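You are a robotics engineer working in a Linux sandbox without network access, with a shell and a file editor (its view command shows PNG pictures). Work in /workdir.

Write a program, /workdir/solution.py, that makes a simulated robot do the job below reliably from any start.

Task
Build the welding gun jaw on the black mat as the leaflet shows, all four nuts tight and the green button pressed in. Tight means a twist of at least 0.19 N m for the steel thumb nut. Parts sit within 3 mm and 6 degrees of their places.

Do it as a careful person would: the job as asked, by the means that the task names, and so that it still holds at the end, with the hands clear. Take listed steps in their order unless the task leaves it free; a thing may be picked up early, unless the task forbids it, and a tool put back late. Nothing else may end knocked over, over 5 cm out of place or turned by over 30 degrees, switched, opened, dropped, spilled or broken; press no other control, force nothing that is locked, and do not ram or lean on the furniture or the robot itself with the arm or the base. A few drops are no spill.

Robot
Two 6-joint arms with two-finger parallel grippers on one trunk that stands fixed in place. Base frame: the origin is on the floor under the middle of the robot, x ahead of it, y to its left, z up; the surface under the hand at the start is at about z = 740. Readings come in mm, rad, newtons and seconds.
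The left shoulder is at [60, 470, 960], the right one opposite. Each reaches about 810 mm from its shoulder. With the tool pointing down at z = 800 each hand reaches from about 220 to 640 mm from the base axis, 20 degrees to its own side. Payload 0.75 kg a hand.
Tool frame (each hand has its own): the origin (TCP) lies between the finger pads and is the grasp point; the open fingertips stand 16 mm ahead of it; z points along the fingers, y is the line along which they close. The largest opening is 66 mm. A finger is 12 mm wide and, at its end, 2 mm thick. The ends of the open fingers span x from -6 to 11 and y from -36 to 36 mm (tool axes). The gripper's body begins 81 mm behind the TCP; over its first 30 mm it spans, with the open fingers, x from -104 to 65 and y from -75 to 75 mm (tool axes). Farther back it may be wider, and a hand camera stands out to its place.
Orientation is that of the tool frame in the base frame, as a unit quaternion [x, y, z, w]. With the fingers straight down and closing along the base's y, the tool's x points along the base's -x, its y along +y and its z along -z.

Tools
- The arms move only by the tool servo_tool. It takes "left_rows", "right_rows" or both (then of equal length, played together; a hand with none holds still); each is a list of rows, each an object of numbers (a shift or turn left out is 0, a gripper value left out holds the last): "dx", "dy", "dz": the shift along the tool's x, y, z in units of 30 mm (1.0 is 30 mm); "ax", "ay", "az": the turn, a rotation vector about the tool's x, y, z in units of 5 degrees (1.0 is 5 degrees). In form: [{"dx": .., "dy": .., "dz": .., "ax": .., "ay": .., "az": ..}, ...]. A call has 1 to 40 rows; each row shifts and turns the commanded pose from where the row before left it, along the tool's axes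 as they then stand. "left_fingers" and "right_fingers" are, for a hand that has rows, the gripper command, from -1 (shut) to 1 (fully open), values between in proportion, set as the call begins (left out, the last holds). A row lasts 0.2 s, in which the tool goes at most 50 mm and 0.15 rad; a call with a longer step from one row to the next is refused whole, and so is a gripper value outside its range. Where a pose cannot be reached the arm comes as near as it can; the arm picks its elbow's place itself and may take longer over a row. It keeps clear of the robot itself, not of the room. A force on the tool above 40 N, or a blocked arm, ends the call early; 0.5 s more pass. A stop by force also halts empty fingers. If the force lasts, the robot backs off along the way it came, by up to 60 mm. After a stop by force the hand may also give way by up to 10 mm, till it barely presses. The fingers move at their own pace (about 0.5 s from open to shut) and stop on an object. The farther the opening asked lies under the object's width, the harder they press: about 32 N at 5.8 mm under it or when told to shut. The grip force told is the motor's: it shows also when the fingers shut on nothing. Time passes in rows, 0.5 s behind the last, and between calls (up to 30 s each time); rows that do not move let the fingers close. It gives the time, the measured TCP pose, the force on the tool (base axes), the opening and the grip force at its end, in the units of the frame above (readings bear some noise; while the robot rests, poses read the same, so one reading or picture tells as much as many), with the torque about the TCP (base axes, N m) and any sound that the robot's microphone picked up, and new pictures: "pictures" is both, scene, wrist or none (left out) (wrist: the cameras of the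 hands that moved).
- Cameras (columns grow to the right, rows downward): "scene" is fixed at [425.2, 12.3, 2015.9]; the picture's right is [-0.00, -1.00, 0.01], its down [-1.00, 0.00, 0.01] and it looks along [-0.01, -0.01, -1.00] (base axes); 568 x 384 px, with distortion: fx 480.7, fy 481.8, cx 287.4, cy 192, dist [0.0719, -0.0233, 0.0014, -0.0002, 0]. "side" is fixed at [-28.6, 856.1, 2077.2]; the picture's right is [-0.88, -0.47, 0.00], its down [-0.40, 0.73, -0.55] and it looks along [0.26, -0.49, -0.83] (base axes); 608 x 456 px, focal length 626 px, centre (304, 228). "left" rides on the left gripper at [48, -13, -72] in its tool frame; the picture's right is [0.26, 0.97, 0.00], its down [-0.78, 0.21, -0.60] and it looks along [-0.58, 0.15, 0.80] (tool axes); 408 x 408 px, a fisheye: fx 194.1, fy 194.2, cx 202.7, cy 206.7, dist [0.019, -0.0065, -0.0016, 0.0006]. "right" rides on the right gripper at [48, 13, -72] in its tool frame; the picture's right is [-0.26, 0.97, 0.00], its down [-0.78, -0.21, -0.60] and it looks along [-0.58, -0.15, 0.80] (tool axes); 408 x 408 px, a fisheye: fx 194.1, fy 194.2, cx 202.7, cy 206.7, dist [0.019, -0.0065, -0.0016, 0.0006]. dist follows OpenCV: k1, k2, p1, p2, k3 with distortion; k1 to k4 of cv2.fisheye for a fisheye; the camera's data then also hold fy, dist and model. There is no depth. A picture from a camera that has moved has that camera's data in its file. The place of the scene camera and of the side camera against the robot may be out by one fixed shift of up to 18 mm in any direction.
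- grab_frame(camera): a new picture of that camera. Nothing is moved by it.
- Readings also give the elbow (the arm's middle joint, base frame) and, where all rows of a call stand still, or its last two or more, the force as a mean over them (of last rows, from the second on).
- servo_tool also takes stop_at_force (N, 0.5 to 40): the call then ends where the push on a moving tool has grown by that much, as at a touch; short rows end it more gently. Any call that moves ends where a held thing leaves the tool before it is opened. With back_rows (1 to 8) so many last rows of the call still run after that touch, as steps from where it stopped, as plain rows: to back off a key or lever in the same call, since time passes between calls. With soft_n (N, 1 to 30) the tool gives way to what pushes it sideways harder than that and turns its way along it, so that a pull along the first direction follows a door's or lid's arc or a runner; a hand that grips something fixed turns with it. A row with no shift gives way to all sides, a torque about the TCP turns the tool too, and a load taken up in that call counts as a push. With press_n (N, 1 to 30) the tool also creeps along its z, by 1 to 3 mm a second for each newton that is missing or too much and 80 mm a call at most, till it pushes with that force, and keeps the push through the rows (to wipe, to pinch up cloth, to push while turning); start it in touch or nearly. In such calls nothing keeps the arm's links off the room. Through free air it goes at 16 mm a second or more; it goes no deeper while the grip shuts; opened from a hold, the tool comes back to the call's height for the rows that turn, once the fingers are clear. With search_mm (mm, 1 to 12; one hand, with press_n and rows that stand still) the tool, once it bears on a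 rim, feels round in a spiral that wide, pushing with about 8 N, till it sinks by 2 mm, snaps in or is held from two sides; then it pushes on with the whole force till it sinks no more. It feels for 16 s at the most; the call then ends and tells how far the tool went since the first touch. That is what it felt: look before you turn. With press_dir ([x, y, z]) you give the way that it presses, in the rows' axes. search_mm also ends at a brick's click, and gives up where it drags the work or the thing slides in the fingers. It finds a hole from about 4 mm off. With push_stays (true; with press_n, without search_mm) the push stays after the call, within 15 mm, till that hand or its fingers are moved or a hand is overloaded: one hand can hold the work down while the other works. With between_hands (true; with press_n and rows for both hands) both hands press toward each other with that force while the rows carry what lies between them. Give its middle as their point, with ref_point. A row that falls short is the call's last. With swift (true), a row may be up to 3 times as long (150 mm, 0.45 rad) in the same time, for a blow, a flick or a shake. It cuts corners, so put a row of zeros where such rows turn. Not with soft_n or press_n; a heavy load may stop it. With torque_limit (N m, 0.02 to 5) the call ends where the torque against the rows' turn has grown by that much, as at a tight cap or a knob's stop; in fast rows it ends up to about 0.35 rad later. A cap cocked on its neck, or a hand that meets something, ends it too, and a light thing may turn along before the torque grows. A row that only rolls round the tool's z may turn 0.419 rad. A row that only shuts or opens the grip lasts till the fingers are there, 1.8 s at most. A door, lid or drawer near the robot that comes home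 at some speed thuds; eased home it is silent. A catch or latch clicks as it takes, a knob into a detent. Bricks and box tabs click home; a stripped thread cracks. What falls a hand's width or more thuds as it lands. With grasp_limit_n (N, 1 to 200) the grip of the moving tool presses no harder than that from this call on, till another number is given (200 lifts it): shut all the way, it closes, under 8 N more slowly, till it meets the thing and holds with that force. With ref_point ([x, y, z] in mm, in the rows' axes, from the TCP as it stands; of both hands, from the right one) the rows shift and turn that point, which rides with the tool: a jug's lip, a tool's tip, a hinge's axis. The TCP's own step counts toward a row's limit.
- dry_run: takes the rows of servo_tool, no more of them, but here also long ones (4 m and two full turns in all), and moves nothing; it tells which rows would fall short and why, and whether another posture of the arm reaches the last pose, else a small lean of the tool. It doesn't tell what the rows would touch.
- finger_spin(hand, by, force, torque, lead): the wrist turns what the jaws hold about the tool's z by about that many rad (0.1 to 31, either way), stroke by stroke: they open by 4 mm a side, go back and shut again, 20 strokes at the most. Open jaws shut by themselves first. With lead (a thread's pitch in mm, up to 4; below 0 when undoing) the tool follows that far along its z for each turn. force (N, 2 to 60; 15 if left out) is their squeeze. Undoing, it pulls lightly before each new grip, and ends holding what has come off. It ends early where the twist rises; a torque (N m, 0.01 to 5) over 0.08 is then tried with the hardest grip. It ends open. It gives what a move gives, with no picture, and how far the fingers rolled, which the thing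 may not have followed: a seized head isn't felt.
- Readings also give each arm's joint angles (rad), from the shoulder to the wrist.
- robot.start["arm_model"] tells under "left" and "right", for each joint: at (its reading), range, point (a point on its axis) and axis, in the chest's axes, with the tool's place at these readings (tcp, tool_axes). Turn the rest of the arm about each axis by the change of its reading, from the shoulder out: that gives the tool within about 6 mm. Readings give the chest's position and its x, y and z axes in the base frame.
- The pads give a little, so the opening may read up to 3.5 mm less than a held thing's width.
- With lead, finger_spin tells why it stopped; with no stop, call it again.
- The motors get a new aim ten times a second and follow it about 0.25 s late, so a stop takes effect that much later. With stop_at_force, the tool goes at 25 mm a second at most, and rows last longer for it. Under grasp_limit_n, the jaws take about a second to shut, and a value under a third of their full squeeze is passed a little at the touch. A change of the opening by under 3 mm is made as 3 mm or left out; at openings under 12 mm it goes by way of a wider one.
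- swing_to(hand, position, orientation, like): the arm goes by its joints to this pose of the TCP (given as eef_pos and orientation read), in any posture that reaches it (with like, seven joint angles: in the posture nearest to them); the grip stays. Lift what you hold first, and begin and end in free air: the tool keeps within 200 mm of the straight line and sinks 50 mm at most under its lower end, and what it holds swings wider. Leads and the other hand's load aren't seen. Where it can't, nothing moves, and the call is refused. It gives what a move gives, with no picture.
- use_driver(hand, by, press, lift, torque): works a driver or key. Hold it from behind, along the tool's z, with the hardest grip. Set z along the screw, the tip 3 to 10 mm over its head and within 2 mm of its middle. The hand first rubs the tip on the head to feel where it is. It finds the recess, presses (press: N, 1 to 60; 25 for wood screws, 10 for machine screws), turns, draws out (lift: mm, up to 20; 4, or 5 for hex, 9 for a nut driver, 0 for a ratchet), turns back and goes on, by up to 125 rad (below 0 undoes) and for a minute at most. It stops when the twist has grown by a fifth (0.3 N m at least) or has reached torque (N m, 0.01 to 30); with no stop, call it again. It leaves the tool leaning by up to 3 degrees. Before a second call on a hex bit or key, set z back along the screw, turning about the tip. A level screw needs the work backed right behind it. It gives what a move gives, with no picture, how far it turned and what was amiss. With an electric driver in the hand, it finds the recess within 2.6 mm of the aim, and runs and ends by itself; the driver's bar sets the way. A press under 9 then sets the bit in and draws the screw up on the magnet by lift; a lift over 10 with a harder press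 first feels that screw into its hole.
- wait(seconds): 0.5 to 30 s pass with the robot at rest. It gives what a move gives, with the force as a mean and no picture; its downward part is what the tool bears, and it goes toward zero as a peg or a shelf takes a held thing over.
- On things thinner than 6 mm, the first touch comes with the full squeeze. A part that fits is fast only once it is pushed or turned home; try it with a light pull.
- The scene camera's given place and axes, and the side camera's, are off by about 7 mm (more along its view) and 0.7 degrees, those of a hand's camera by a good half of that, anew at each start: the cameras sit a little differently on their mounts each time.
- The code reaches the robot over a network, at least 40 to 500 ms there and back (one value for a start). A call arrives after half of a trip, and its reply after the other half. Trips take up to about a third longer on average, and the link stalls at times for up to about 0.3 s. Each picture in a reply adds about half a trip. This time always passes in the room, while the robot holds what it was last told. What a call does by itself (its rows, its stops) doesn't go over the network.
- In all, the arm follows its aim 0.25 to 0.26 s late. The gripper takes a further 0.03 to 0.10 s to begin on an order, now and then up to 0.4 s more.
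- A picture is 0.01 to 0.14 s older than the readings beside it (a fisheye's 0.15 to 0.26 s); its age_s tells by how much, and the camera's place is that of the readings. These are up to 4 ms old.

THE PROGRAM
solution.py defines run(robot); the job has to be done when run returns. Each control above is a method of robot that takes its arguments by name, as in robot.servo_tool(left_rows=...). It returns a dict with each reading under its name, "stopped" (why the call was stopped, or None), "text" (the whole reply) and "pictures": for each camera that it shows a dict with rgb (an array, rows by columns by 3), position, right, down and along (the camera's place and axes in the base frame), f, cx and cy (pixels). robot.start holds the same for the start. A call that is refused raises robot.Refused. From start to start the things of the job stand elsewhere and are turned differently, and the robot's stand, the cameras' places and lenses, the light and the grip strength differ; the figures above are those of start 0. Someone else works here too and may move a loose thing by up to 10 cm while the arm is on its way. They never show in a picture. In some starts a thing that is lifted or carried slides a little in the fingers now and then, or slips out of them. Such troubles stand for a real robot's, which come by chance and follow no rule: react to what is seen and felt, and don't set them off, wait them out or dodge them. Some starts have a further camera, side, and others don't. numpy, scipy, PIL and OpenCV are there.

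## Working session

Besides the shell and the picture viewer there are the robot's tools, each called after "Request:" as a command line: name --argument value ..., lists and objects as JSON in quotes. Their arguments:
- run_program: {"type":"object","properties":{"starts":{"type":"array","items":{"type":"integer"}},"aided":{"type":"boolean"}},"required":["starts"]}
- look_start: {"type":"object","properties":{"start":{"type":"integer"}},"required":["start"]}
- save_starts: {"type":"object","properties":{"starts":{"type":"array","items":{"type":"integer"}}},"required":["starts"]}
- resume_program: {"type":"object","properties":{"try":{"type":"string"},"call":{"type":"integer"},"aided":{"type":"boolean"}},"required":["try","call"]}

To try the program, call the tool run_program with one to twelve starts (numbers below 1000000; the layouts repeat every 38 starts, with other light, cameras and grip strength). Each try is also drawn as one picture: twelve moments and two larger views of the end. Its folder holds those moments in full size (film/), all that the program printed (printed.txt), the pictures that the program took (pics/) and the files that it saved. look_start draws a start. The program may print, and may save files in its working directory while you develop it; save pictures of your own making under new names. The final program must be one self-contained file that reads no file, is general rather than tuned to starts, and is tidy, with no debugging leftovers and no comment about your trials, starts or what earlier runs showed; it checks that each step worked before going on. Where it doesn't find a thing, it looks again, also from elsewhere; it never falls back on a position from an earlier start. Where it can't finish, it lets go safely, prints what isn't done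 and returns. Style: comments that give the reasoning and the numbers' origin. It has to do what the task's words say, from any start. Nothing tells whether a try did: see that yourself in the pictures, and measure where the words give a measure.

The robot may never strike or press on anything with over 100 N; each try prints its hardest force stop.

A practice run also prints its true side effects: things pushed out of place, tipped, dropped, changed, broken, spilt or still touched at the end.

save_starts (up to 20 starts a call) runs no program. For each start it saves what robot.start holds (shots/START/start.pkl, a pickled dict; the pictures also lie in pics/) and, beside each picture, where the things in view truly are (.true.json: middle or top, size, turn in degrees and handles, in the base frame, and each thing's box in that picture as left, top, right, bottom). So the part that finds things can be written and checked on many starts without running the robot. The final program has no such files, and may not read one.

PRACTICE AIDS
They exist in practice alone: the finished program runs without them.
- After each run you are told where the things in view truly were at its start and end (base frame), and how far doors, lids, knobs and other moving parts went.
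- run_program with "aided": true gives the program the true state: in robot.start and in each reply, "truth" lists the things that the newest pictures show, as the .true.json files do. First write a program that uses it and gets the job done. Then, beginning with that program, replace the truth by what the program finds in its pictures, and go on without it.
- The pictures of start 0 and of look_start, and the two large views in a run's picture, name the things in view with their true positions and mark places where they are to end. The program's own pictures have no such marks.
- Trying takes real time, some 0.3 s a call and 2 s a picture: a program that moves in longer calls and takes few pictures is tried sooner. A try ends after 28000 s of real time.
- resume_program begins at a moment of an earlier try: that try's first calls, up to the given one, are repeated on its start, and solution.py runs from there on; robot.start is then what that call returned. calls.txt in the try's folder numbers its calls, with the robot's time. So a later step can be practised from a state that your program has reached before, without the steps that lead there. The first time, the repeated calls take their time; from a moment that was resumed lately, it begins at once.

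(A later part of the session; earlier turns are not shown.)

```bash
cd /workdir && wc -l src/* && ls
```

```text
   265 src/a_geometry.py
   155 src/b_camera.py
   116 src/c_parts.py
   224 src/d_belief.py
   297 src/e_arm.py
   122 src/f_eyes.py
   537 src/g_finder.py
   247 src/h_planner.py
   285 src/i_hands.py
   484 src/j_build.py
    12 src/k_main.py
  2744 total
aid.py
built.py
bundle.pkl
bundle.py
bundle2.pkl
ck.py
dev.py
dv.py
e1.py
e2.py
e3.py
e4.py
e5.py
ed.py
exp_base.py
fing.pkl
fing.py
fing2.pkl
kin.py
lay0.pkl
lay11.pkl
lay7.pkl
lay9.pkl
lg.sh
mk.py
mo.py
models_dev.py
o1.txt
o2.txt
pics
runs
shots
sim.py
solution.py
src
src_bak1
src_bak2
src_bak3
start0
t1.py
t10.py
t11.py
t12.py
t13.py
t14.py
t15.py
t16.py
t17.py
t18.py
t19.py
t2.py
t20.py
t21.py
t22.py
t23.py
t24.py
t25.py
t26.py
t27.py
t28.py
t29.py
t3.py
t30.py
t31.py
t32.py
t33.py
t34.py
t35.py
t36.py
t4.py
t5.py
t6.py
t7.py
t8.py
t9.py
tab.py
v
vis.py
x1.py
x10.py
x11.py
x2.py
x3.py
x4.py
x5.py
x6.py
x7.py
x8.py
x9.py
xl.py
```

```bash
cd /workdir && cat src/h_planner.py
```

```text
# ----------------------------------------------------------------------------------------------
# Planning: where the gripper has room, how to hold a part, and how to get it from here to there
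# ----------------------------------------------------------------------------------------------
def draw_heights(heights, corner, shape, T):
    """Raises a map of 1 mm cells to the upper side of a shape."""
    for piece in shape.pieces:
        if piece.planes is not None:
            cloud = apply(T, np.vstack([piece.skin[:, :3], piece.creases[:, :3], getattr(piece, "corners", piece.skin[:, :3])]))
            low, high = (np.clip(np.rint(end[:2] - corner).astype(int) + pad, 0, heights.shape) for end, pad in ((cloud.min(0), -5), (cloud.max(0), 6)))
            x, y = np.ogrid[low[0]:high[0], low[1]:high[1]]
            top, bottom = np.inf, -np.inf
            for plane in piece.planes:
                n = T[:3, :3] @ plane[:3]
                level = (plane[3] + n @ T[:3, 3] - n[0] * (x + corner[0]) - n[1] * (y + corner[1])) / (n[2] if abs(n[2]) > 1e-4 else 1e-4)
                top, bottom = (np.minimum(top, level), bottom) if n[2] > -1e-4 else (top, np.maximum(bottom, level))
            cells = heights[low[0]:high[0], low[1]:high[1]]
            np.maximum(cells, np.where(top > bottom, top, 0), out=cells)


class Ground:
    """The height of everything on the bench. Hands come and go straight up and down, so this is all that they can meet."""
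    CORNER, SIZE = np.array([100.0, -750]), (850, 1550)

    def __init__(self, things):
        self.heights = np.full(self.SIZE, TABLE, np.float32)
        for shape, T in [(PLATFORM, np.eye(4))] + [(thing.shape, thing.T) for thing in things]:
            draw_heights(self.heights, self.CORNER, shape, T)
        self.grown = {0: self.heights}

    @classmethod
    def cells(cls, points):
        return np.clip(np.rint(points[:, :2] - cls.CORNER).astype(np.int32), 0, np.int32(cls.SIZE) - 1)

    def under(self, points, margin):
        """The greatest height within margin (mm) of each point."""
        if margin not in self.grown:
            self.grown[margin] = cv2.dilate(self.heights, cv2.getStructuringElement(cv2.MORPH_ELLIPSE if margin < 9 else cv2.MORPH_RECT, (2 * margin + 1,) * 2))
        return self.grown[margin][tuple(self.cells(points).T)]

    def wants(self, arm, T, openings):
        """The gripper's points at T, and how much higher each would have to be to clear the ground."""
        blade = FINGERS[1].cloud[FINGERS[1].cloud[:, 2] > -25]
        blades = apply(T, np.vstack([(blade + Y * opening / 2) * (1, side, 1) for opening in openings for side in (1, -1)]))
        rest = np.vstack([apply(U, shape.cloud) for shape, U in arm.pieces(max(openings))])
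        rest = apply(T, rest[rest[:, 2] <= -25])
        # The blades are placed by sight to a millimetre or two; the rest of the gripper is known less well.
        return np.vstack([blades, rest]), np.r_[self.under(blades, 2) + 0.8 - blades[:, 2], self.under(rest, 7) + 5 - rest[:, 2]]

    def rise(self, arm, T):
        """How much higher than T the hand, with what it holds, has to be to travel safely."""
        points = [apply(U, shape.cloud[::3]) for shape, U in arm.pieces(OPEN) + arm.pieces(OPEN / 3)[:2]]
        points += [apply(arm.held.local, arm.held.shape.cloud[::2])] if arm.held else []
        points = apply(T, np.vstack(points))
        return (self.under(points, 13) + 18 - points[:, 2]).max()

    def route(self, arm, T):
        """Joint readings that take the hand up, across by its joints, and down to T."""
        lifts = np.maximum([self.rise(arm, U) for U in (arm.T, T)], 0.0)
        for _ in range(12):
            ends = [arm.within_reach(shifted(U, Z * lift)) for U, lift in zip((arm.T, T), lifts)]
            first, last = (arm.tool.readings_for(end) for end in ends)
            shares = np.linspace(0, 1, int((abs(last - first) * (2, 2, 2, 1, 1, 1)).max() / 0.125) + 2)
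            across = first + shares[:, None] * (last - first)
            wanted = max(self.rise(arm, arm.tool.truly(q)) for q in across)
            if wanted < 3:
                down = [arm.tool.readings_for(arm.within_reach(shifted(T, Z * lift))) for lift in np.linspace(lifts[1], 0, int(lifts[1] / 25) + 2)]
                return arm.line(ends[0], step=25) + list(across[1:]) + down[1:]
            heights = np.array([end[2, 3] for end in ends])
            lifts += np.maximum(heights.min() + min(wanted, 40) + 3 - heights, 0)
        raise Trouble("no way is clear for the hand")


def grips_of(kind):
    """Every way to hold a kind of thing: the tool's pose in the thing's frame, the width, and a cost."""
    pinches = kind.grips
    if kind.profile:
        z0, z1, width = max(kind.profile, key=lambda step: step[2])
        pinches = [((0, 0, z), width, Y, 0.06 * rank) for rank, z in enumerate((z1 - 8, (z0 + z1) / 2) if z1 - z0 > 15 else ((z0 + z1) / 2,))]
    sides = [R for R in kind.rests if not kind.profile and abs(R[0, 0]) > 0.99]  # the cylinder may lie on any of its four
    found = []
    for (point, width, across, cost), R in itertools.product(pinches, sides or [np.eye(3)]):
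        for lean in np.arange(-180, 180, 7.5) if kind.profile else np.arange(-52.5, 53, 7.5):
            for turn in (0,) if kind.profile else (0, np.pi):
                for depth in (9, 6.5, 4, 2, 0.7):  # how far the fingertips reach past the point
                    T = pose(point, R.T @ turn_onto(Y, across) @ rot(Y * lean * DEG) @ DOWN @ rot(Z * turn)) @ pose((-PAD_X, 0, depth - TIP_Z))
                    hand = np.vstack([FINGERS[s].cloud[::2] + s * Y * (width / 2 + 2) for s in (1, -1)])
                    if kind.profile or not kind.shape.sunk(apply(T, hand), -1.2).any():
                        found.append((T, width, cost + 0.25 * (1 - depth / 9) ** 2 + 0.2 * (depth < 1)))
    return dict(zip(("T", "width", "cost"), map(np.array, zip(*found))))


def look_alikes(kind, T):
    """The poses in which a thing takes up the same room as at T, including any flipped over."""
    if not kind.profile:
        return np.array([T, T @ flat_pose(0, 0, 0, np.pi)] if kind.two_faced else [T])
    axis = T[:3, 2]
    if abs(axis[2]) < 0.95:  # a lying part is taken with the fingers level, or nearly
        side = unit(np.cross(Z, axis))
        T, turns = pose(T[:3, 3], np.c_[np.cross(side, axis), side, axis]), np.add.outer((0, 180), (0, 12, -12, 24, -24)).ravel()
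    else:
        turns = range(0, 360, 15)
    flips = [np.eye(4), pose(Z * kind.height, rot(Y * np.pi))][:1 + kind.two_faced]
    return np.array([T @ flip @ flat_pose(0, 0, 0, turn * DEG) for flip in flips for turn in turns])


class Stop:
    """One pose of a part on its way, with the cost of each grip there.

    lift: how far the part has to move straight up or down here. drop: how far above it may be let go.
    fussy: the part is to be fitted here, which wants a firm grip and an upright tool.
    """

    def __init__(self, kind, T, lift=30, drop=0, fussy=False, cost=0.0):
        self.T, self.poses, self.lift, self.drop, self.fussy, self.cost = T, look_alikes(kind, T), lift, drop, fussy, cost

    def rate(self, arms, grips, grace=0):
        """Costs by arm, grip and look-alike, from the joints' ranges alone; grace (mm and degrees) eases the limits."""
        self.arms, self.grips, self.grace, self.checked = arms, grips, grace, {}
        self.tools = self.poses @ grips["T"][:, None]
        lifted = self.tools + np.outer(np.r_[Z * self.lift, 0], (0, 0, 0, 1))
        lean = np.arccos(np.clip(-self.tools[..., 2, 2], -1, 1))
        costs = []
        for arm in arms:
            slack = np.minimum(arm.tool.slack(self.tools), arm.tool.slack(lifted))
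            cost = self.cost + (1.5 if self.fussy else 0.25) * (lean / (45 * DEG)) ** 2 + 0.3 * np.exp(-np.maximum(slack, 0) / (7 * DEG))
            cost += 0.02 * abs(arm.tool.solve(self.tools)[..., 5])
            cost[self.fussy & (grips["cost"] >= 1)] = np.inf
            costs.append(np.where((slack > (1.5 - grace) * DEG) & (lean < (56 + 2 * grace) * DEG), cost, np.inf))
        self.costs = np.array(costs)
        self.best = self.costs.min(-1)

    def check(self, a, g, judge):
        """Finds the best look-alike for which arm a with grip g truly has room."""
        if (a, g) in self.checked:
            return False
        best = (np.inf, None)
        for k in np.argsort(self.costs[a, g]):
            if self.costs[a, g, k] >= best[0]:
                break
            extra, choice = judge(self.arms[a], self.tools[g, k], self.grips["width"][g], self.drop + self.grace)
            if self.costs[a, g, k] + extra < best[0]:
                best = (self.costs[a, g, k] + extra, dict(choice, tool=self.tools[g, k], part=self.poses[k]))
        self.best[a, g], self.checked[a, g] = best
        return True


class Planner:
    """Plans for one part in the scene as it now is."""
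    GRIPS = {}

    def __init__(self, scene, arms, thing):
        self.scene, self.arms, self.thing, self.kind = scene, arms, thing, thing.kind
        others = [other for other in scene.things if other is not thing]
        self.loose = [other for other in others if other.kind in SMALL and not other.built]
        self.ground, self.fixed = Ground(others), Ground([other for other in others if other not in self.loose])

    @classmethod
    def grips(cls, kind):
        if kind not in cls.GRIPS:
            cls.GRIPS[kind] = grips_of(kind)
        return cls.GRIPS[kind]

    def judge(self, arm, T, width, drop):
        """The cost of the gripper's surroundings at T, with the opening, the rise and the small parts to clear away first."""
        best = (np.inf, {})
        for cost, opening in ((0, min(width + 16, OPEN)), (0.15, width + 7)):
            if self.fixed.wants(arm, T, (width, opening))[1].max() <= drop:
                points, wanted = self.ground.wants(arm, T, (width, opening))
                hits = points[wanted > drop, :2]
                blockers = {min(self.loose, key=lambda other: norm(other.middle[:2] - hit) - other.shape.radius) for hit in hits[::1 + len(hits) // 8]}
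                rise = float(np.clip(wanted.max(), 0, drop))
                cost += 1.5 * len(blockers) + 0.025 * rise
                if cost < best[0]:
                    best = (cost, dict(opening=opening, rise=rise, blockers=blockers))
                if best[0] < 0.15:
                    break
        return best

    def riders(self, T):
        """The loose small parts that are on, in or under the way of this part at pose T."""
        heights = np.zeros(Ground.SIZE, np.float32)
        draw_heights(heights, Ground.CORNER, self.kind.shape, T)
        cloud = apply(T, self.kind.shape.cloud)
        found = []
        for other in self.loose:
            covered = heights[tuple(Ground.cells(other.cloud).T)] > 0
            beneath = cloud[norm(cloud[:, :2] - other.middle[:2]) < other.shape.radius + 3, 2].min(initial=np.inf)
            if covered.mean() > 0.1 and other.cloud[:, 2].max() > beneath - 2:
                found.append(other)
        return found

    def spots(self, near):
        """Stops on bare wood not far from near: for each way to lie, the best for each arm and for a change of arms."""
        kind, free = self.kind, np.zeros(Ground.SIZE, np.uint8)
        cv2.fillConvexPoly(free, np.rint(self.scene.bench[:, 1::-1] - Ground.CORNER[::-1]).astype(np.int32), 1)
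        free &= self.ground.heights < TABLE + 0.5
        for place in self.scene.unknown:
            cv2.circle(free, tuple(map(int, place[1::-1] - Ground.CORNER[::-1])), 12, 0, -1)
        room = cv2.distanceTransform(free, cv2.DIST_L2, 5)
        cells = np.argwhere(room[::10, ::10] > 26) * 10
        places = cells + Ground.CORNER
        reach = np.array([norm(places - arm.tool.shoulder[:2]) for arm in self.arms])
        awkward = np.maximum(reach - 540, 0) + 2 * np.maximum(340 - reach, 0) + np.maximum(290 - places[:, 0], 0)
        roomy = np.minimum(room[tuple(cells.T)], 75) - 0.08 * norm(places - near[:2])
        stops = []
        for R in kind.rests[:1] if kind is CYLINDER else kind.rests:
            upright = kind.profile and abs(R[2, 2]) > 0.99
            for yaw in (0,) if upright else np.arange(0, 180 if kind.two_faced else 360, 22.5) * DEG:
                T = kind.resting(rot(Z * yaw) @ R, 0, 0, TABLE)
                T = shifted(T, -apply(T, kind.grips[0][0] if kind.grips else kind.shape.middle) * (1, 1, 0))
                outline = apply(T, kind.shape.cloud[::1 + len(kind.shape.cloud) // 120])[:, :2]
                clear = room[tuple(Ground.cells((places[:, None] + outline).reshape(-1, 2)).T)].reshape(len(places), -1).min(1)
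                worth = np.where(clear > 12, roomy + np.minimum(clear, 30), -np.inf)
                for best in {np.argmax(worth - cost) for cost in (*awkward, awkward.max(0))}:
                    if clear[best] > 12:
                        stops.append(Stop(kind, shifted(T, np.r_[places[best], 0]), cost=0.002 * (105 - worth[best])))
        return stops

    def plan(self, goals, between=(), grips=None, arms=None, grace=0):
        """The first leg (arm, grip, start, end, cost of all legs) of the cheapest way to one of goals, or None.

        Only the stops on the way that looks cheapest are checked for room, until one holds.
        """
        held, arms, grips = grips is not None, arms or self.arms, grips or self.grips(self.kind)
        stops = [Stop(self.kind, self.thing.T)] + list(goals) + list(between)
        for stop in stops:
            stop.rate(arms, grips, grace)
        if held:
            stops[0].best[:], stops[0].checked = 0, dict.fromkeys(np.ndindex(stops[0].best.shape), {})
        while True:
            table = np.array([stop.best.ravel() for stop in stops])
            spent, ways = np.r_[0, np.full(len(stops) - 1, np.inf)], [[] for _ in stops]
            for _ in range(4):
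                sources = (spent[:, None] + table).argmin(0)
                totals = (spent[:, None] + table).min(0) + np.tile(grips["cost"], len(arms)) + 1 + table
                better = [(k, totals[k].argmin()) for k in range(1, len(stops)) if totals[k].min() < spent[k] - 1e-9]
                for k, total, way in [(k, totals[k, c], ways[sources[c]] + [(sources[c], k, *divmod(c, len(grips["cost"])))]) for k, c in better]:
                    spent[k], ways[k] = total, way
            goal = 1 + spent[1:1 + len(goals)].argmin() if goals else 0
            if not ways[goal]:
                return None
            if not any(stops[k].check(a, g, self.judge) for *ends, a, g in ways[goal] for k in ends):
                _, end, a, g = ways[goal][0]
                return {"arm": arms[a], "width": grips["width"][g], "seen at": stops[0].T, "start": stops[0].checked[a, g],
                        "stop": stops[end], "end": stops[end].checked[a, g], "cost": spent[goal]}
```

```bash
cd /workdir && cat src/j_build.py
```

```text
# ----------------------------------------------------------------------------------------------
# Building: the leaflet's steps, and fitting a held part over its studs
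# ----------------------------------------------------------------------------------------------
class Seat:
    """A part's place in the base plate's frame. gates: the heights at which a close fit begins on the way
    down. drop: how far the part may slide by itself, if the gripper has no room. tips: how it is
    expected to tip until the handle plate holds it down. on: the tipping seat that it lies on."""

    def __init__(self, kind, xy, z, gates, drop=0, tips=None, on=None, home=None):
        self.kind, self.T, self.gates, self.drop, self.tips, self.on, self.home = kind, flat_pose(*xy, z), gates, drop, tips, on, home
        self.thing, self.place, self.twist, self.done = None, None, 0, False

    @property
    def tipped(self):
        if self.on:
            return self.on.thing.local @ inverse(self.on.T)
        return np.eye(4) if self.tips is None else self.tips

    @property
    def steady(self):
        return self.on is None and self.tips is None and self.kind not in (CYLINDER, PIN)


def tipping(edge, towards, degrees):
    """The motion of something that tips over an edge of what it lies on."""
    return pose(edge, rot(unit(np.cross(Z, towards)) * degrees * DEG)) @ pose(-np.array(edge))


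def leaflet_steps():
    A, B, P, C = STUDS.values()
    between = np.add(A, B) / 2
    sleeves = 38.0  # the tops of the bush and the sleeves, 30 mm on the plate's 8
    # Both arms are heavier at their tubes, and tip as far as their holes' play or the mat lets them.
    straight = Seat(STRAIGHT, A, 14, [sleeves], 1, tipping((112.5, 0, 14), X, 4))
    hooked = Seat(HOOKED, P, 14, [sleeves], 1, tipping((142, 59, 14), (0.92, 0.38, 0), 6.5))
    return [Seat(BUSH, P, 8, [SHORT], 25), Seat(SLEEVE, A, 8, [LONG], 25), Seat(SLEEVE, B, 8, [LONG], 25),
            Seat(WHITE_WASHER, P, 8, [sleeves], 12), Seat(STRIP, between, 8, [sleeves], 5), straight, hooked,
            Seat(WHITE_WASHER, P, 32, [sleeves], 2, on=hooked), Seat(STRIP, between, 32, [sleeves], 2, on=straight),
            Seat(CYLINDER, C, 8, [SHORT], 1), Seat(SPACER, C, 20, [SHORT], 25), Seat(PIN, LEVER_HOLE, 14, [28, 20], 2),
            Seat(TOP, A, 38, [LONG, SHORT], 1), Seat(BROWN_WASHER, A, 46, [LONG], 8), Seat(BROWN_WASHER, B, 46, [LONG], 8),
            # A nut sinks 3 mm before its thread begins, and is home 8 mm lower.
            *(Seat(NUT, stud, top - 3, [top + 1], 1, home=top - 11) for stud, top in ((A, LONG), (B, LONG), (P, SHORT), (C, SHORT))),
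            Seat(BUTTON, BUTTON_HOLE, 43, [46], home=39)]


class Fitting:
    """Brings a held part down to its seat."""

    def __init__(self, builder, arm, seat, end):
        self.builder, self.arm, self.seat, self.end, self.base, self.thing = builder, arm, seat, end, builder.base, arm.held
        self.twin = inverse(builder.seat_stop(seat).T) @ end["part"]  # which of its look-alikes the part is held as
        self.gate = seat.gates[0]
        self.grip = self.thing.local

    @property
    def place(self):
        """Where the part belongs, in the base plate's frame. The rod's eye and the pin go where the lever truly is."""
        T, scene = self.seat.T, self.builder.scene
        lever = lambda: apply(scene.one(HOOKED).local, (0, 50, 6))
        if self.seat.kind is CYLINDER:
            T = T @ flat_pose(0, 0, 0, azimuth(lever() - T[:3, 3]))
        if self.seat.kind is PIN:
            T = flat_pose(*(lever() if self.gate < 25 else apply(scene.one(CYLINDER).local, (125, 0, 20)))[:2], T[2, 3])
        return T @ self.twin

    @property
    def miss(self):
        return gap(self.place, inverse(self.base.T) @ self.thing.T)

    @property
    def height(self):
        """Of the part's lowest face, at the hole that is nearest to the fingers."""
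        return self.seat.T[2, 3] + (apply(inverse(self.base.T) @ self.thing.T, self.key) - apply(self.place, self.key))[2]

    @property
    def key(self):
        return np.array({STRAIGHT: (95, 0, 0), TOP: (55, 45, 0)}.get(self.seat.kind, (0, 0, 0)), float)

    def target(self, height, aside=(0, 0), turn=0):
        """The tool's pose for the part at this height. If a touch has tilted it in the pads, the tool doesn't follow."""
        wanted = self.base.T @ shifted(self.place, np.r_[aside, height - self.seat.T[2, 3]]) @ flat_pose(0, 0, 0, turn)
        tool = wanted @ inverse(self.grip)
        tool = nudged(tool, gap(tool @ self.thing.local, wanted) * (0, 0, 0, 0, 0, not self.seat.kind.profile))
        return shifted(tool, apply(wanted, self.key) - apply(tool @ self.thing.local, self.key))

    def look(self, touched=True):
        arm, thing, scene = self.arm, self.thing, self.builder.scene
        thing.loosen(about_middle(thing.kind, thing.local, thing.wobble(0.3, 0.7)))
        if touched:
            self.base.loosen(Builder.JOSTLED)
        view = self.builder.look(arm)
        for kind in {CYLINDER: (HOOKED,), PIN: (HOOKED, CYLINDER)}.get(thing.kind, ()):
            scene.one(kind).loosen(spread(0.2, (0.3, 0.3, 0.3 + 0.5 * touched)))
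            self.builder.track(scene.one(kind), [view])
        scene.drop_views()
        if not touched:
            self.grip = thing.local

    def go(self, *heights, step=20.0, pace=8, touched=True):
        self.arm.follow(self.arm.line(*map(self.target, heights), step=step), pace, picture=True, free=not touched)
        self.look(touched)

    def wobble(self, height):
        """Rubs the part round on the rim in a spiral, turning it a little to and fro, so that it drops in."""
        turns = np.arange(14) * np.pi / 4
        circle = np.minimum(1 + turns / 2, 3)[:, None] * np.c_[np.cos(turns), np.sin(turns)]
        twists = np.sin(1.5 * turns) * (0.8 * DEG if self.seat.kind in (STRIP, STRAIGHT, TOP) else 0)
        poses = [self.target(height, aside, twist) for aside, twist in zip(circle, twists)] + [self.target(height)]
        self.arm.follow([self.arm.tool.readings_for(T) for T in poses], picture=True, free=False)
        self.look()

    def approach(self):
        self.builder.travel(self.arm, self.target(self.gate + 4), picture=True)
        self.look(False)
        if self.gate < SHORT and self.seat.kind not in (PIN, BUTTON):
            self.go(LONG + 5, pace=12, touched=False)

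    def enter(self, gate):
        """Gets the part past the rim at a gate."""
        self.gate = gate
        for attempt in range(8):
            self.go(*(gate + above for above in ((9, 3) if gate == self.seat.gates[0] else (2,))), touched=gate != self.seat.gates[0])
            depth = 8 if self.seat.on else 6  # the arm pushes with about 1.5 N for each mm that it falls short
            self.go(gate - depth, step=2, pace=3)
            if self.height > gate - 2.2:
                self.wobble(gate - depth + 1)
            if self.height <= gate - 2.2:
                return
        raise Trouble(f"the {self.seat.kind.name} does not go on")

    def lower(self):
        goal = self.seat.T[2, 3] + self.end["rise"]
        for attempt in range(4):
            if self.height < goal + 1.5:
                return
            self.wobble(max(self.height - 5, goal - 2)) if attempt % 2 else self.go(goal - 1, step=5, pace=6)


class Screwing:
    """Runs a nut down its stud and tightens it, stroke by stroke.

    Where the arm cannot stand upright over the stud, the leaning hand swings round it on a cone.
    """
    PITCH, HEAD, OPENING = 1.25, 10.0, 36.0  # an M8 thread; the middle of the nut's head; 6 mm clear on each side
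    STEP = 7.5 * DEG
    TIGHT, MOST = 0.19, 0.32  # N m: as the task asks; where a stroke ends, to spare the thread
    IDLE = 0.04  # the wrist's own friction, as it reads while a free nut is turned

    def __init__(self, builder, seat):
        self.builder, self.seat, self.nut, self.base = builder, seat, seat.thing, builder.base
        self.arm, self.grip, self.turns = self.longest_stroke()

    @property
    def foot(self):
        return self.nut.local[2, 3]

    def tool(self, turn, foot, grip=None):
        return self.base.T @ flat_pose(*self.seat.T[:2, 3], foot, turn) @ (self.grip if grip is None else grip)

    def longest_stroke(self):
        """The arm, the grip and the run of clockwise turns that have both reach and room all the way down."""
        ground = Ground([thing for thing in self.builder.scene.things if thing is not self.nut])
        turns, best = -self.STEP * np.arange(96), (0,)
        # The first lean puts the wrist right over the stud. The tips stay 3 mm above the washer.
        for lean in (-PAD_X / (HAND + 11), *np.radians(np.r_[10:46:5, -10:-46:-5])):
            grip = pose(self.HEAD * Z, rot(Y * lean) @ DOWN) @ pose((-PAD_X, 0, 7 - TIP_Z))
            poses = np.array([[self.tool(turn, foot, grip) for turn in turns[:48]] for foot in (self.seat.home, LONG + 10)])
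            for arm in self.builder.arms:
                slack, run = arm.tool.slack(poses).min(0), 0
                able = [s > 2 * DEG and ground.wants(arm, T, (24, self.OPENING))[1].max() < 1 for s, T in zip(slack, poses[0])]
                for k, ok in enumerate(able + able):
                    run = min(run + 1, 44) * ok
                    worth = (run - 1) * (1 - abs(lean)) * (1 + 0.02 * (arm is self.builder.busy))
                    if worth > best[0]:
                        best = (worth, arm, grip, turns[k + 1 - run:k + 1])
        if not best[0] or len(best[3]) < 5:
            raise Trouble("no hand can turn the nut")
        return best[1:]

    def look(self):
        self.base.loosen(Builder.JOSTLED)
        self.nut.loosen(spread((0.05, 0.05, 0.7), (0.2, 0.2, 0)))
        seen = self.builder.track(self.nut, [self.builder.look(self.arm, self.nut)])
        self.builder.scene.drop_views()
        return seen

    def readings(self, turns, sink=0.0):
        """The joints' way through these turns, from where the shoulder and the elbow now are."""
        move = self.arm.by_wrist(self.tool(turns[0], self.foot), apply(self.base.T, (*self.seat.T[:2, 3], self.foot + self.HEAD)))
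        return [self.arm.tool.readings_for(move @ self.tool(turn, self.foot - sink * (turns[0] - turn) / (2 * np.pi))) for turn in turns]

    def take_up(self, back):
        """Opens, goes back through some turns, and makes sure of the height."""
        arm = self.arm
        arm.follow([arm.q] * 3 + [arm.tool.readings_for(self.tool(turn, self.foot)) for turn in back], opening=self.OPENING, picture=True)
        if not self.look() and not self.look():
            raise Trouble("the nut has come off its stud")
        for _ in range(3):
            miss = gap(self.tool(back[-1], self.foot), arm.T)[:3]
            if -2 - min(self.foot - self.seat.home, 1) < miss[2] < 2 and norm(miss[:2]) < 4:
                break
            arm.follow(arm.line(self.tool(back[-1], self.foot)), 8)

    def stroke(self, turns, probes):
        """Shuts and turns, the last probes steps one by one. Gives the turns made, and the greatest twist felt after those steps."""
        arm, path, twists = self.arm, self.readings(turns, self.PITCH), [0]
        split = max(len(path) - probes, 1)
        for part in [path[:1] * 3 + path[:split]] + [[q] for q in path[split:]]:
            reply = arm.follow(part, free=False, opening=0, torque_limit=self.MOST)
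            twists.append(reply[arm.side + "_wrist_torque"][2] - self.IDLE)
            if reply["stopped"]:
                break
        return turns[:1 + np.argmin([norm(q - arm.q) for q in path])], max(twists)

    def tighten(self):
        """Turns the nut until it has borne the twist asked for in two strokes. Gives the greatest twist."""
        arm, twists, made = self.arm, [], None
        middle = self.turns[max(len(self.turns) // 2 - 7, 0):][:15]
        for _ in range(int(12 * 2 * np.pi / (self.turns[0] - self.turns[-1])) + 6):
            turns = middle if twists or self.seat.twist else self.turns
            if made is None:
                self.builder.travel(arm, self.tool(turns[0], self.foot), opening=self.OPENING, picture=True)
                self.look()
                made = turns[:1]
            self.take_up(np.linspace(made[-1], turns[0], int(abs(made[-1] - turns[0]) / self.STEP + 1.5)))
            # The head has twelve flats; where the pads slip over them, the twist peaks once in four steps.
            made, twist = self.stroke(turns, 8 if turns is middle else 4 * (self.foot < self.seat.home + 3.5))
            self.nut.local = shifted(self.nut.local, Z * (made[-1] - made[0]) / (2 * np.pi) * self.PITCH * (turns is not middle))
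            if self.foot < self.seat.home + 3.5 and (twists or twist > 0.6 * self.TIGHT):
                twists.append(twist)
            if sum(twist >= self.TIGHT for twist in twists) >= 2 or len(twists) >= 8:
                break
        arm.follow([arm.q] * 3 + arm.line(shifted(arm.T, 25 * Z)), 15, picture=True, opening=self.OPENING)
        if not twists:
            raise Trouble("the nut does not run down")
        return max(twists)


class Builder(Hands):
    JOSTLED = spread((0.8, 0.8, 0), (0, 0, 0.4))  # the base plate lies loose, and any touch may shift it

    def __init__(self, robot):
        super().__init__(robot)
        self.seats = leaflet_steps()
        self.surveys = 0
        self.found_at = None  # the base plate's pose on the mat at the start

    @property
    def base(self):
        return self.scene.one(BASE)

    def survey(self):
        """Looks over the whole bench with both hands' cameras, and finds what is on it."""
        scene, again = self.scene, self.surveys % 2 == 1
        self.surveys += 1
        for arm in self.arms:
            arm.swing(arm.tool.solve(self.home(arm)))
        for arm in self.arms:
            for T in self.stations(arm, again):
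                q = arm.tool.readings_for(T)
                arm.follow(np.linspace(arm.q, q, int(abs(q - arm.q).max() / 0.12) + 2)[1:], picture=True, opening=OPEN)
                scene.take(arm, arm.reply["pictures"].pop(arm.side))
            arm.swing(arm.tool.solve(self.home(arm)))
            views = [view for view in scene.views if view.arm is arm]
            arm.wood = wood_colour(views)
            if not arm.calibrated:
                arm.calibrated = any(scene.calibrate(views[k:k + 2]) for k in range(0, len(views) - 1, 2))
        if not scene.find_furniture():
            raise Trouble("the base plate was not found")
        scene.find_small(Relief(scene.views))
        scene.drop_views()
        self.found_at = inverse(scene.one(MAT).T) @ self.base.T
        return True

    def seat_stop(self, seat, base=None):
        lift = (LONG if seat.kind not in (PIN, BUTTON) else seat.gates[0]) + 6 - seat.T[2, 3]
        raised = apply(seat.tipped, seat.T[:3, 3])[2] - seat.T[2, 3] + 1 if seat.on and base is None else 0
        return Stop(seat.kind, (self.base.T if base is None else base) @ shifted(seat.T, raised * Z), lift, seat.drop, True)

    def next_leg(self, thing, seat):
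        """A leg that takes a part towards its seat, or (with no seat) out of the way; or else a part that has to go first.

        Parts go by way of the bench where they have to be turned over or change hands.
        """
        planner = Planner(self.scene, self.arms, thing)
        goals = [self.seat_stop(seat)] if seat else planner.spots(thing.middle)
        riders = [] if thing.kind in SMALL else [rider for T in [thing.T] + [goal.T for goal in goals[:1]] for rider in planner.riders(T)]
        if riders:
            return None, riders[0]
        spots = []
        for grace in (0, 1.5, 3):
            leg = planner.plan(goals, spots, grace=grace)
            if seat and not spots and (not leg or leg["cost"] > 2.3):
                spots = planner.spots((thing.middle + self.base.middle) / 2)
                leg = planner.plan(goals, spots, grace=grace)
            if leg:
                blockers = leg["start"]["blockers"] | leg["end"]["blockers"] if seat else ()
                return leg, min(blockers, key=lambda other: norm(other.middle - thing.middle), default=None)
        raise Trouble(f"there is no way to move the {thing.kind.name}")

    def carry(self, thing, seat=None):
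        """Picks a part up and takes it one leg on."""
        if not self.examine(thing):
            return
        leg, hindrance = self.next_leg(thing, seat)
        if hindrance:
            return self.carry(hindrance)
        arm, last = leg["arm"], leg["stop"].fussy
        self.close_on(thing, leg)
        self.take_hold(arm, thing)
        arm.follow(arm.line(shifted(arm.T, 35 * Z)), 15, picture=True, free=False)
        self.glance(arm)
        # A grip never turns out quite as planned, and has to be lived with.
        onward = Planner(self.scene, self.arms, thing).plan([self.seat_stop(seat) if last else leg["stop"]], (), self.held_grip(arm), [arm], 4)
        if not onward:
            self.set_aside(arm)
        elif last:
            self.fit(arm, seat, onward["end"])
        else:
            self.put_down(arm, onward["end"])

    def fit(self, arm, seat, end):
        fitting = Fitting(self, arm, seat, end)
        fitting.approach()
        for gate in seat.gates:
            fitting.enter(gate)
        fitting.lower()
        seat.place = seat.tipped @ fitting.place
        thing = self.let_go(arm, end["opening"], self.base)
        thing.reset(seat.place, RESTING, self.base)
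        seat.thing, thing.built = thing, True
        self.base.loosen(4 * self.JOSTLED)
        arm.follow(arm.line(shifted(arm.T, 25 * Z)), 15, picture=True, free=False)

    def check(self, seat):
        """Makes sure that a part that has been let go sits in its place; if not, it counts as loose again."""
        thing, expected = seat.thing, seat.thing.local
        # One picture from above can mislead; before the part is taken off again, it is seen from two sides.
        for views, least in ((lambda: [self.look(self.busy, thing)], 0.45), (lambda: self.look_round(thing), 0.4)):
            thing.reset(expected, about_middle(thing.kind, expected, thing.wobble((0.4, 0.4, 1.5), 1 if seat.steady else 1.5)), self.base)
            seen = self.track(thing, views(), least)
            self.scene.drop_views()
            off = apply(thing.local, thing.shape.middle) - apply(seat.place, thing.shape.middle)
            if seen and norm(off[:2]) < 4 and off[2] < 4:
                thing.sure = seat.steady
                return
        seat.thing, thing.built = None, False
        thing.hang_on(None)
        raise Trouble(f"the {seat.kind.name} does not sit right")

    def press(self, seat):
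        """Pushes the button home with the shut fingertips."""
        button = seat.thing
        tips = [pose(Z * BUTTON.height, rot(Y * lean * DEG) @ DOWN) @ pose((-PAD_X, 0, -TIP_Z)) for lean in range(-45, 46, 3)]
        grips = dict(T=np.array(tips), width=np.zeros(len(tips)), cost=np.zeros(len(tips)))
        leg = Planner(self.scene, self.arms, button).plan([Stop(BUTTON, button.T, 15, 0, True)], (), grips, grace=2)
        if not leg:
            raise Trouble("no hand can press the button")
        arm, tool = leg["arm"], inverse(self.base.T) @ leg["end"]["tool"]
        self.travel(arm, self.base.T @ tool, picture=True, opening=0)
        for above in (5, -2):
            self.glance(arm)
            arm.follow(arm.line(shifted(self.base.T @ tool, above * Z)), 6, picture=True, free=above > 0)
        self.glance(arm)
        for force in (12, 20, 30):
            if "snap" in arm.push(force)["text"]:
                break
        arm.follow(arm.line(shifted(arm.T, 25 * Z)), 15, picture=True, opening=OPEN, free=False)
        button.loosen(spread((0, 0, 2), 0))
        seen = self.track(button, [self.look(arm, button)])
        self.scene.drop_views()
        if not seen or button.local[2, 3] > seat.home + 1.5:
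            raise Trouble("the button has not gone in")

    def tighten(self, seat):
        seat.twist = Screwing(self, seat).tighten()
        return True

    def work_at(self, seat):
        """Does the next thing that one step of the leaflet needs, and tells whether that was the last."""
        if not seat.thing:
            spare = [thing for thing in self.scene.all(seat.kind) if not thing.built]
            if spare:
                self.carry(min(spare, key=lambda thing: norm(thing.middle - self.base.middle)), seat)
            else:
                self.search(seat.kind)
            return False
        self.check(seat)
        if seat.kind is NUT:
            self.tighten(seat)
        if seat.kind is BUTTON:
            self.press(seat)
        seat.done = True
        return True

    def workplace(self):
        """Where the base plate has to be for the hands to reach all seats: as it lies, if that will do."""
        large = [seat for seat in self.seats if seat.kind in (STRAIGHT, HOOKED, CYLINDER, TOP)]

        def efforts(base):
            stops = [self.seat_stop(seat, base) for seat in large]
            for stop, seat in zip(stops, large):
                stop.rate(self.arms, Planner.grips(seat.kind))
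            return np.array([stop.best.min() for stop in stops])

        if efforts(self.base.T).max() < 1.4:
            return None
        ground = Ground([thing for thing in self.scene.things if thing is not self.base and not thing.built and thing.kind not in SMALL])
        loose = Ground([thing for thing in self.scene.all(*SMALL) if not thing.built])
        arms = np.vstack([apply(seat.T, seat.kind.shape.cloud[::4]) for seat in large[:2]])
        best = (np.inf, None)
        for x, y, turn in itertools.product(range(-45, 136, 15), (0, -15, -30, -45), (-12, 0, 12)):
            T = self.base.T @ flat_pose(x + 60, y + 50, 0, turn * DEG) @ pose((-60, -50, 0))
            swept = np.vstack([apply(nudged(self.base.T, share * gap(self.base.T, T)), BASE.shape.cloud[::4]) for share in (0.25, 0.5, 0.75, 1)])
            if max(ground.under(np.vstack([swept, apply(T, arms)]), 7).max(), loose.under(swept, 5).max()) < TABLE + 4:
                # Each mm that the plate hangs over the mat's edge (25 mm off at the left and the front) counts extra.
                cost = efforts(T).sum() + 0.003 * np.hypot(x, y) + 0.01 * (abs(turn) + max(-x - 25, 0) + max(-y - 25, 0))
                best = min(best, (cost, T), key=lambda entry: entry[0])
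        return best[1]

    def slide(self, handle, goal, within):
        """Draws the base plate to a pose on the mat by a part that sits on it. Tells whether it has got within so many mm."""
        base, mat = self.base, self.scene.one(MAT)
        miss = lambda: norm((apply(mat.T @ goal, BASE.shape.cloud) - base.cloud)[:, :2]).max()
        if miss() < within:
            return True
        leg = Planner(self.scene, self.arms, handle).plan([Stop(handle.kind, mat.T @ goal @ handle.local, 10, 80)])
        if not leg:
            raise Trouble("no hand can slide the base plate")
        arm, level = leg["arm"], np.array([1, 1, 0, 0, 0, 1])
        self.close_on(handle, leg)
        first, lag = arm.T, 3
        try:
            base.hang_on(arm.tool)
            for _ in range(12):
                # The plate's friction keeps the soft arm behind its aim, so the aim lies that much beyond the goal.
                lacks = gap(arm.T, mat.T @ goal @ inverse(base.T) @ arm.T) * level
                lead = np.r_[lag * unit(lacks[:3]), np.clip(3 * lacks[3:], -3 * DEG, 3 * DEG)]
                aim = nudged(first, gap(first, arm.T) * level + lacks + lead)
                arm.follow(arm.line(aim), 10, picture=True, free=False)
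                lag = min(norm(gap(arm.T, aim)[:2]), 15)
                base.loosen(spread(1.5, 1))
                self.glance(arm)
                if miss() < 0.6 * within:
                    break
            arm.follow([arm.q], free=False)
        finally:
            base.hang_on(None)
            base.reset(flat_pose(*base.T[:2, 3], (mat.T @ goal)[2, 3], heading(base.T)), RESTING + 4 * self.JOSTLED)
        arm.servo([{}] * 3, opening=leg["start"]["opening"])
        arm.follow(arm.line(shifted(arm.T, 25 * Z)), 15, picture=True, free=False)
        self.glance(arm)
        return miss() < within

    def build(self):
        if not self.base:
            self.persist(self.survey, patience=3)
            self.persist(self.take_stock)
        for before, seat in zip([None] + self.seats, self.seats):
            # The first strip is the first part by which a hand can both draw and turn the plate.
            if seat.kind is STRAIGHT and not seat.thing and (place := self.workplace()) is not None:
                self.persist(self.slide, before.thing, inverse(self.scene.one(MAT).T) @ place, 6, patience=3)
            # A nut eases off a little while the others draw the plate down, so all get a second turn.
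            if seat.kind is BUTTON and not seat.thing:
                for other in self.seats:
                    if other.kind is NUT:
                        self.persist(self.tighten, other)
            if not seat.done:
                self.persist(self.work_at, seat)
        self.persist(self.slide, self.scene.one(TOP), self.found_at, 2.3, patience=2)

    def leave(self):
        """Empties the busy hand, if need be, and takes it away from the work."""
        self.lost = []
        try:
            self.persist(lambda: self.park() or True, patience=3)
        except Trouble as trouble:
            print("The hand could not be parked:", trouble)

    def undone(self):
        return [f"{seat.kind.name} (step {k})" for k, seat in enumerate(self.seats, 1)
                if not seat.done or seat.kind is NUT and seat.twist < Screwing.TIGHT]
```

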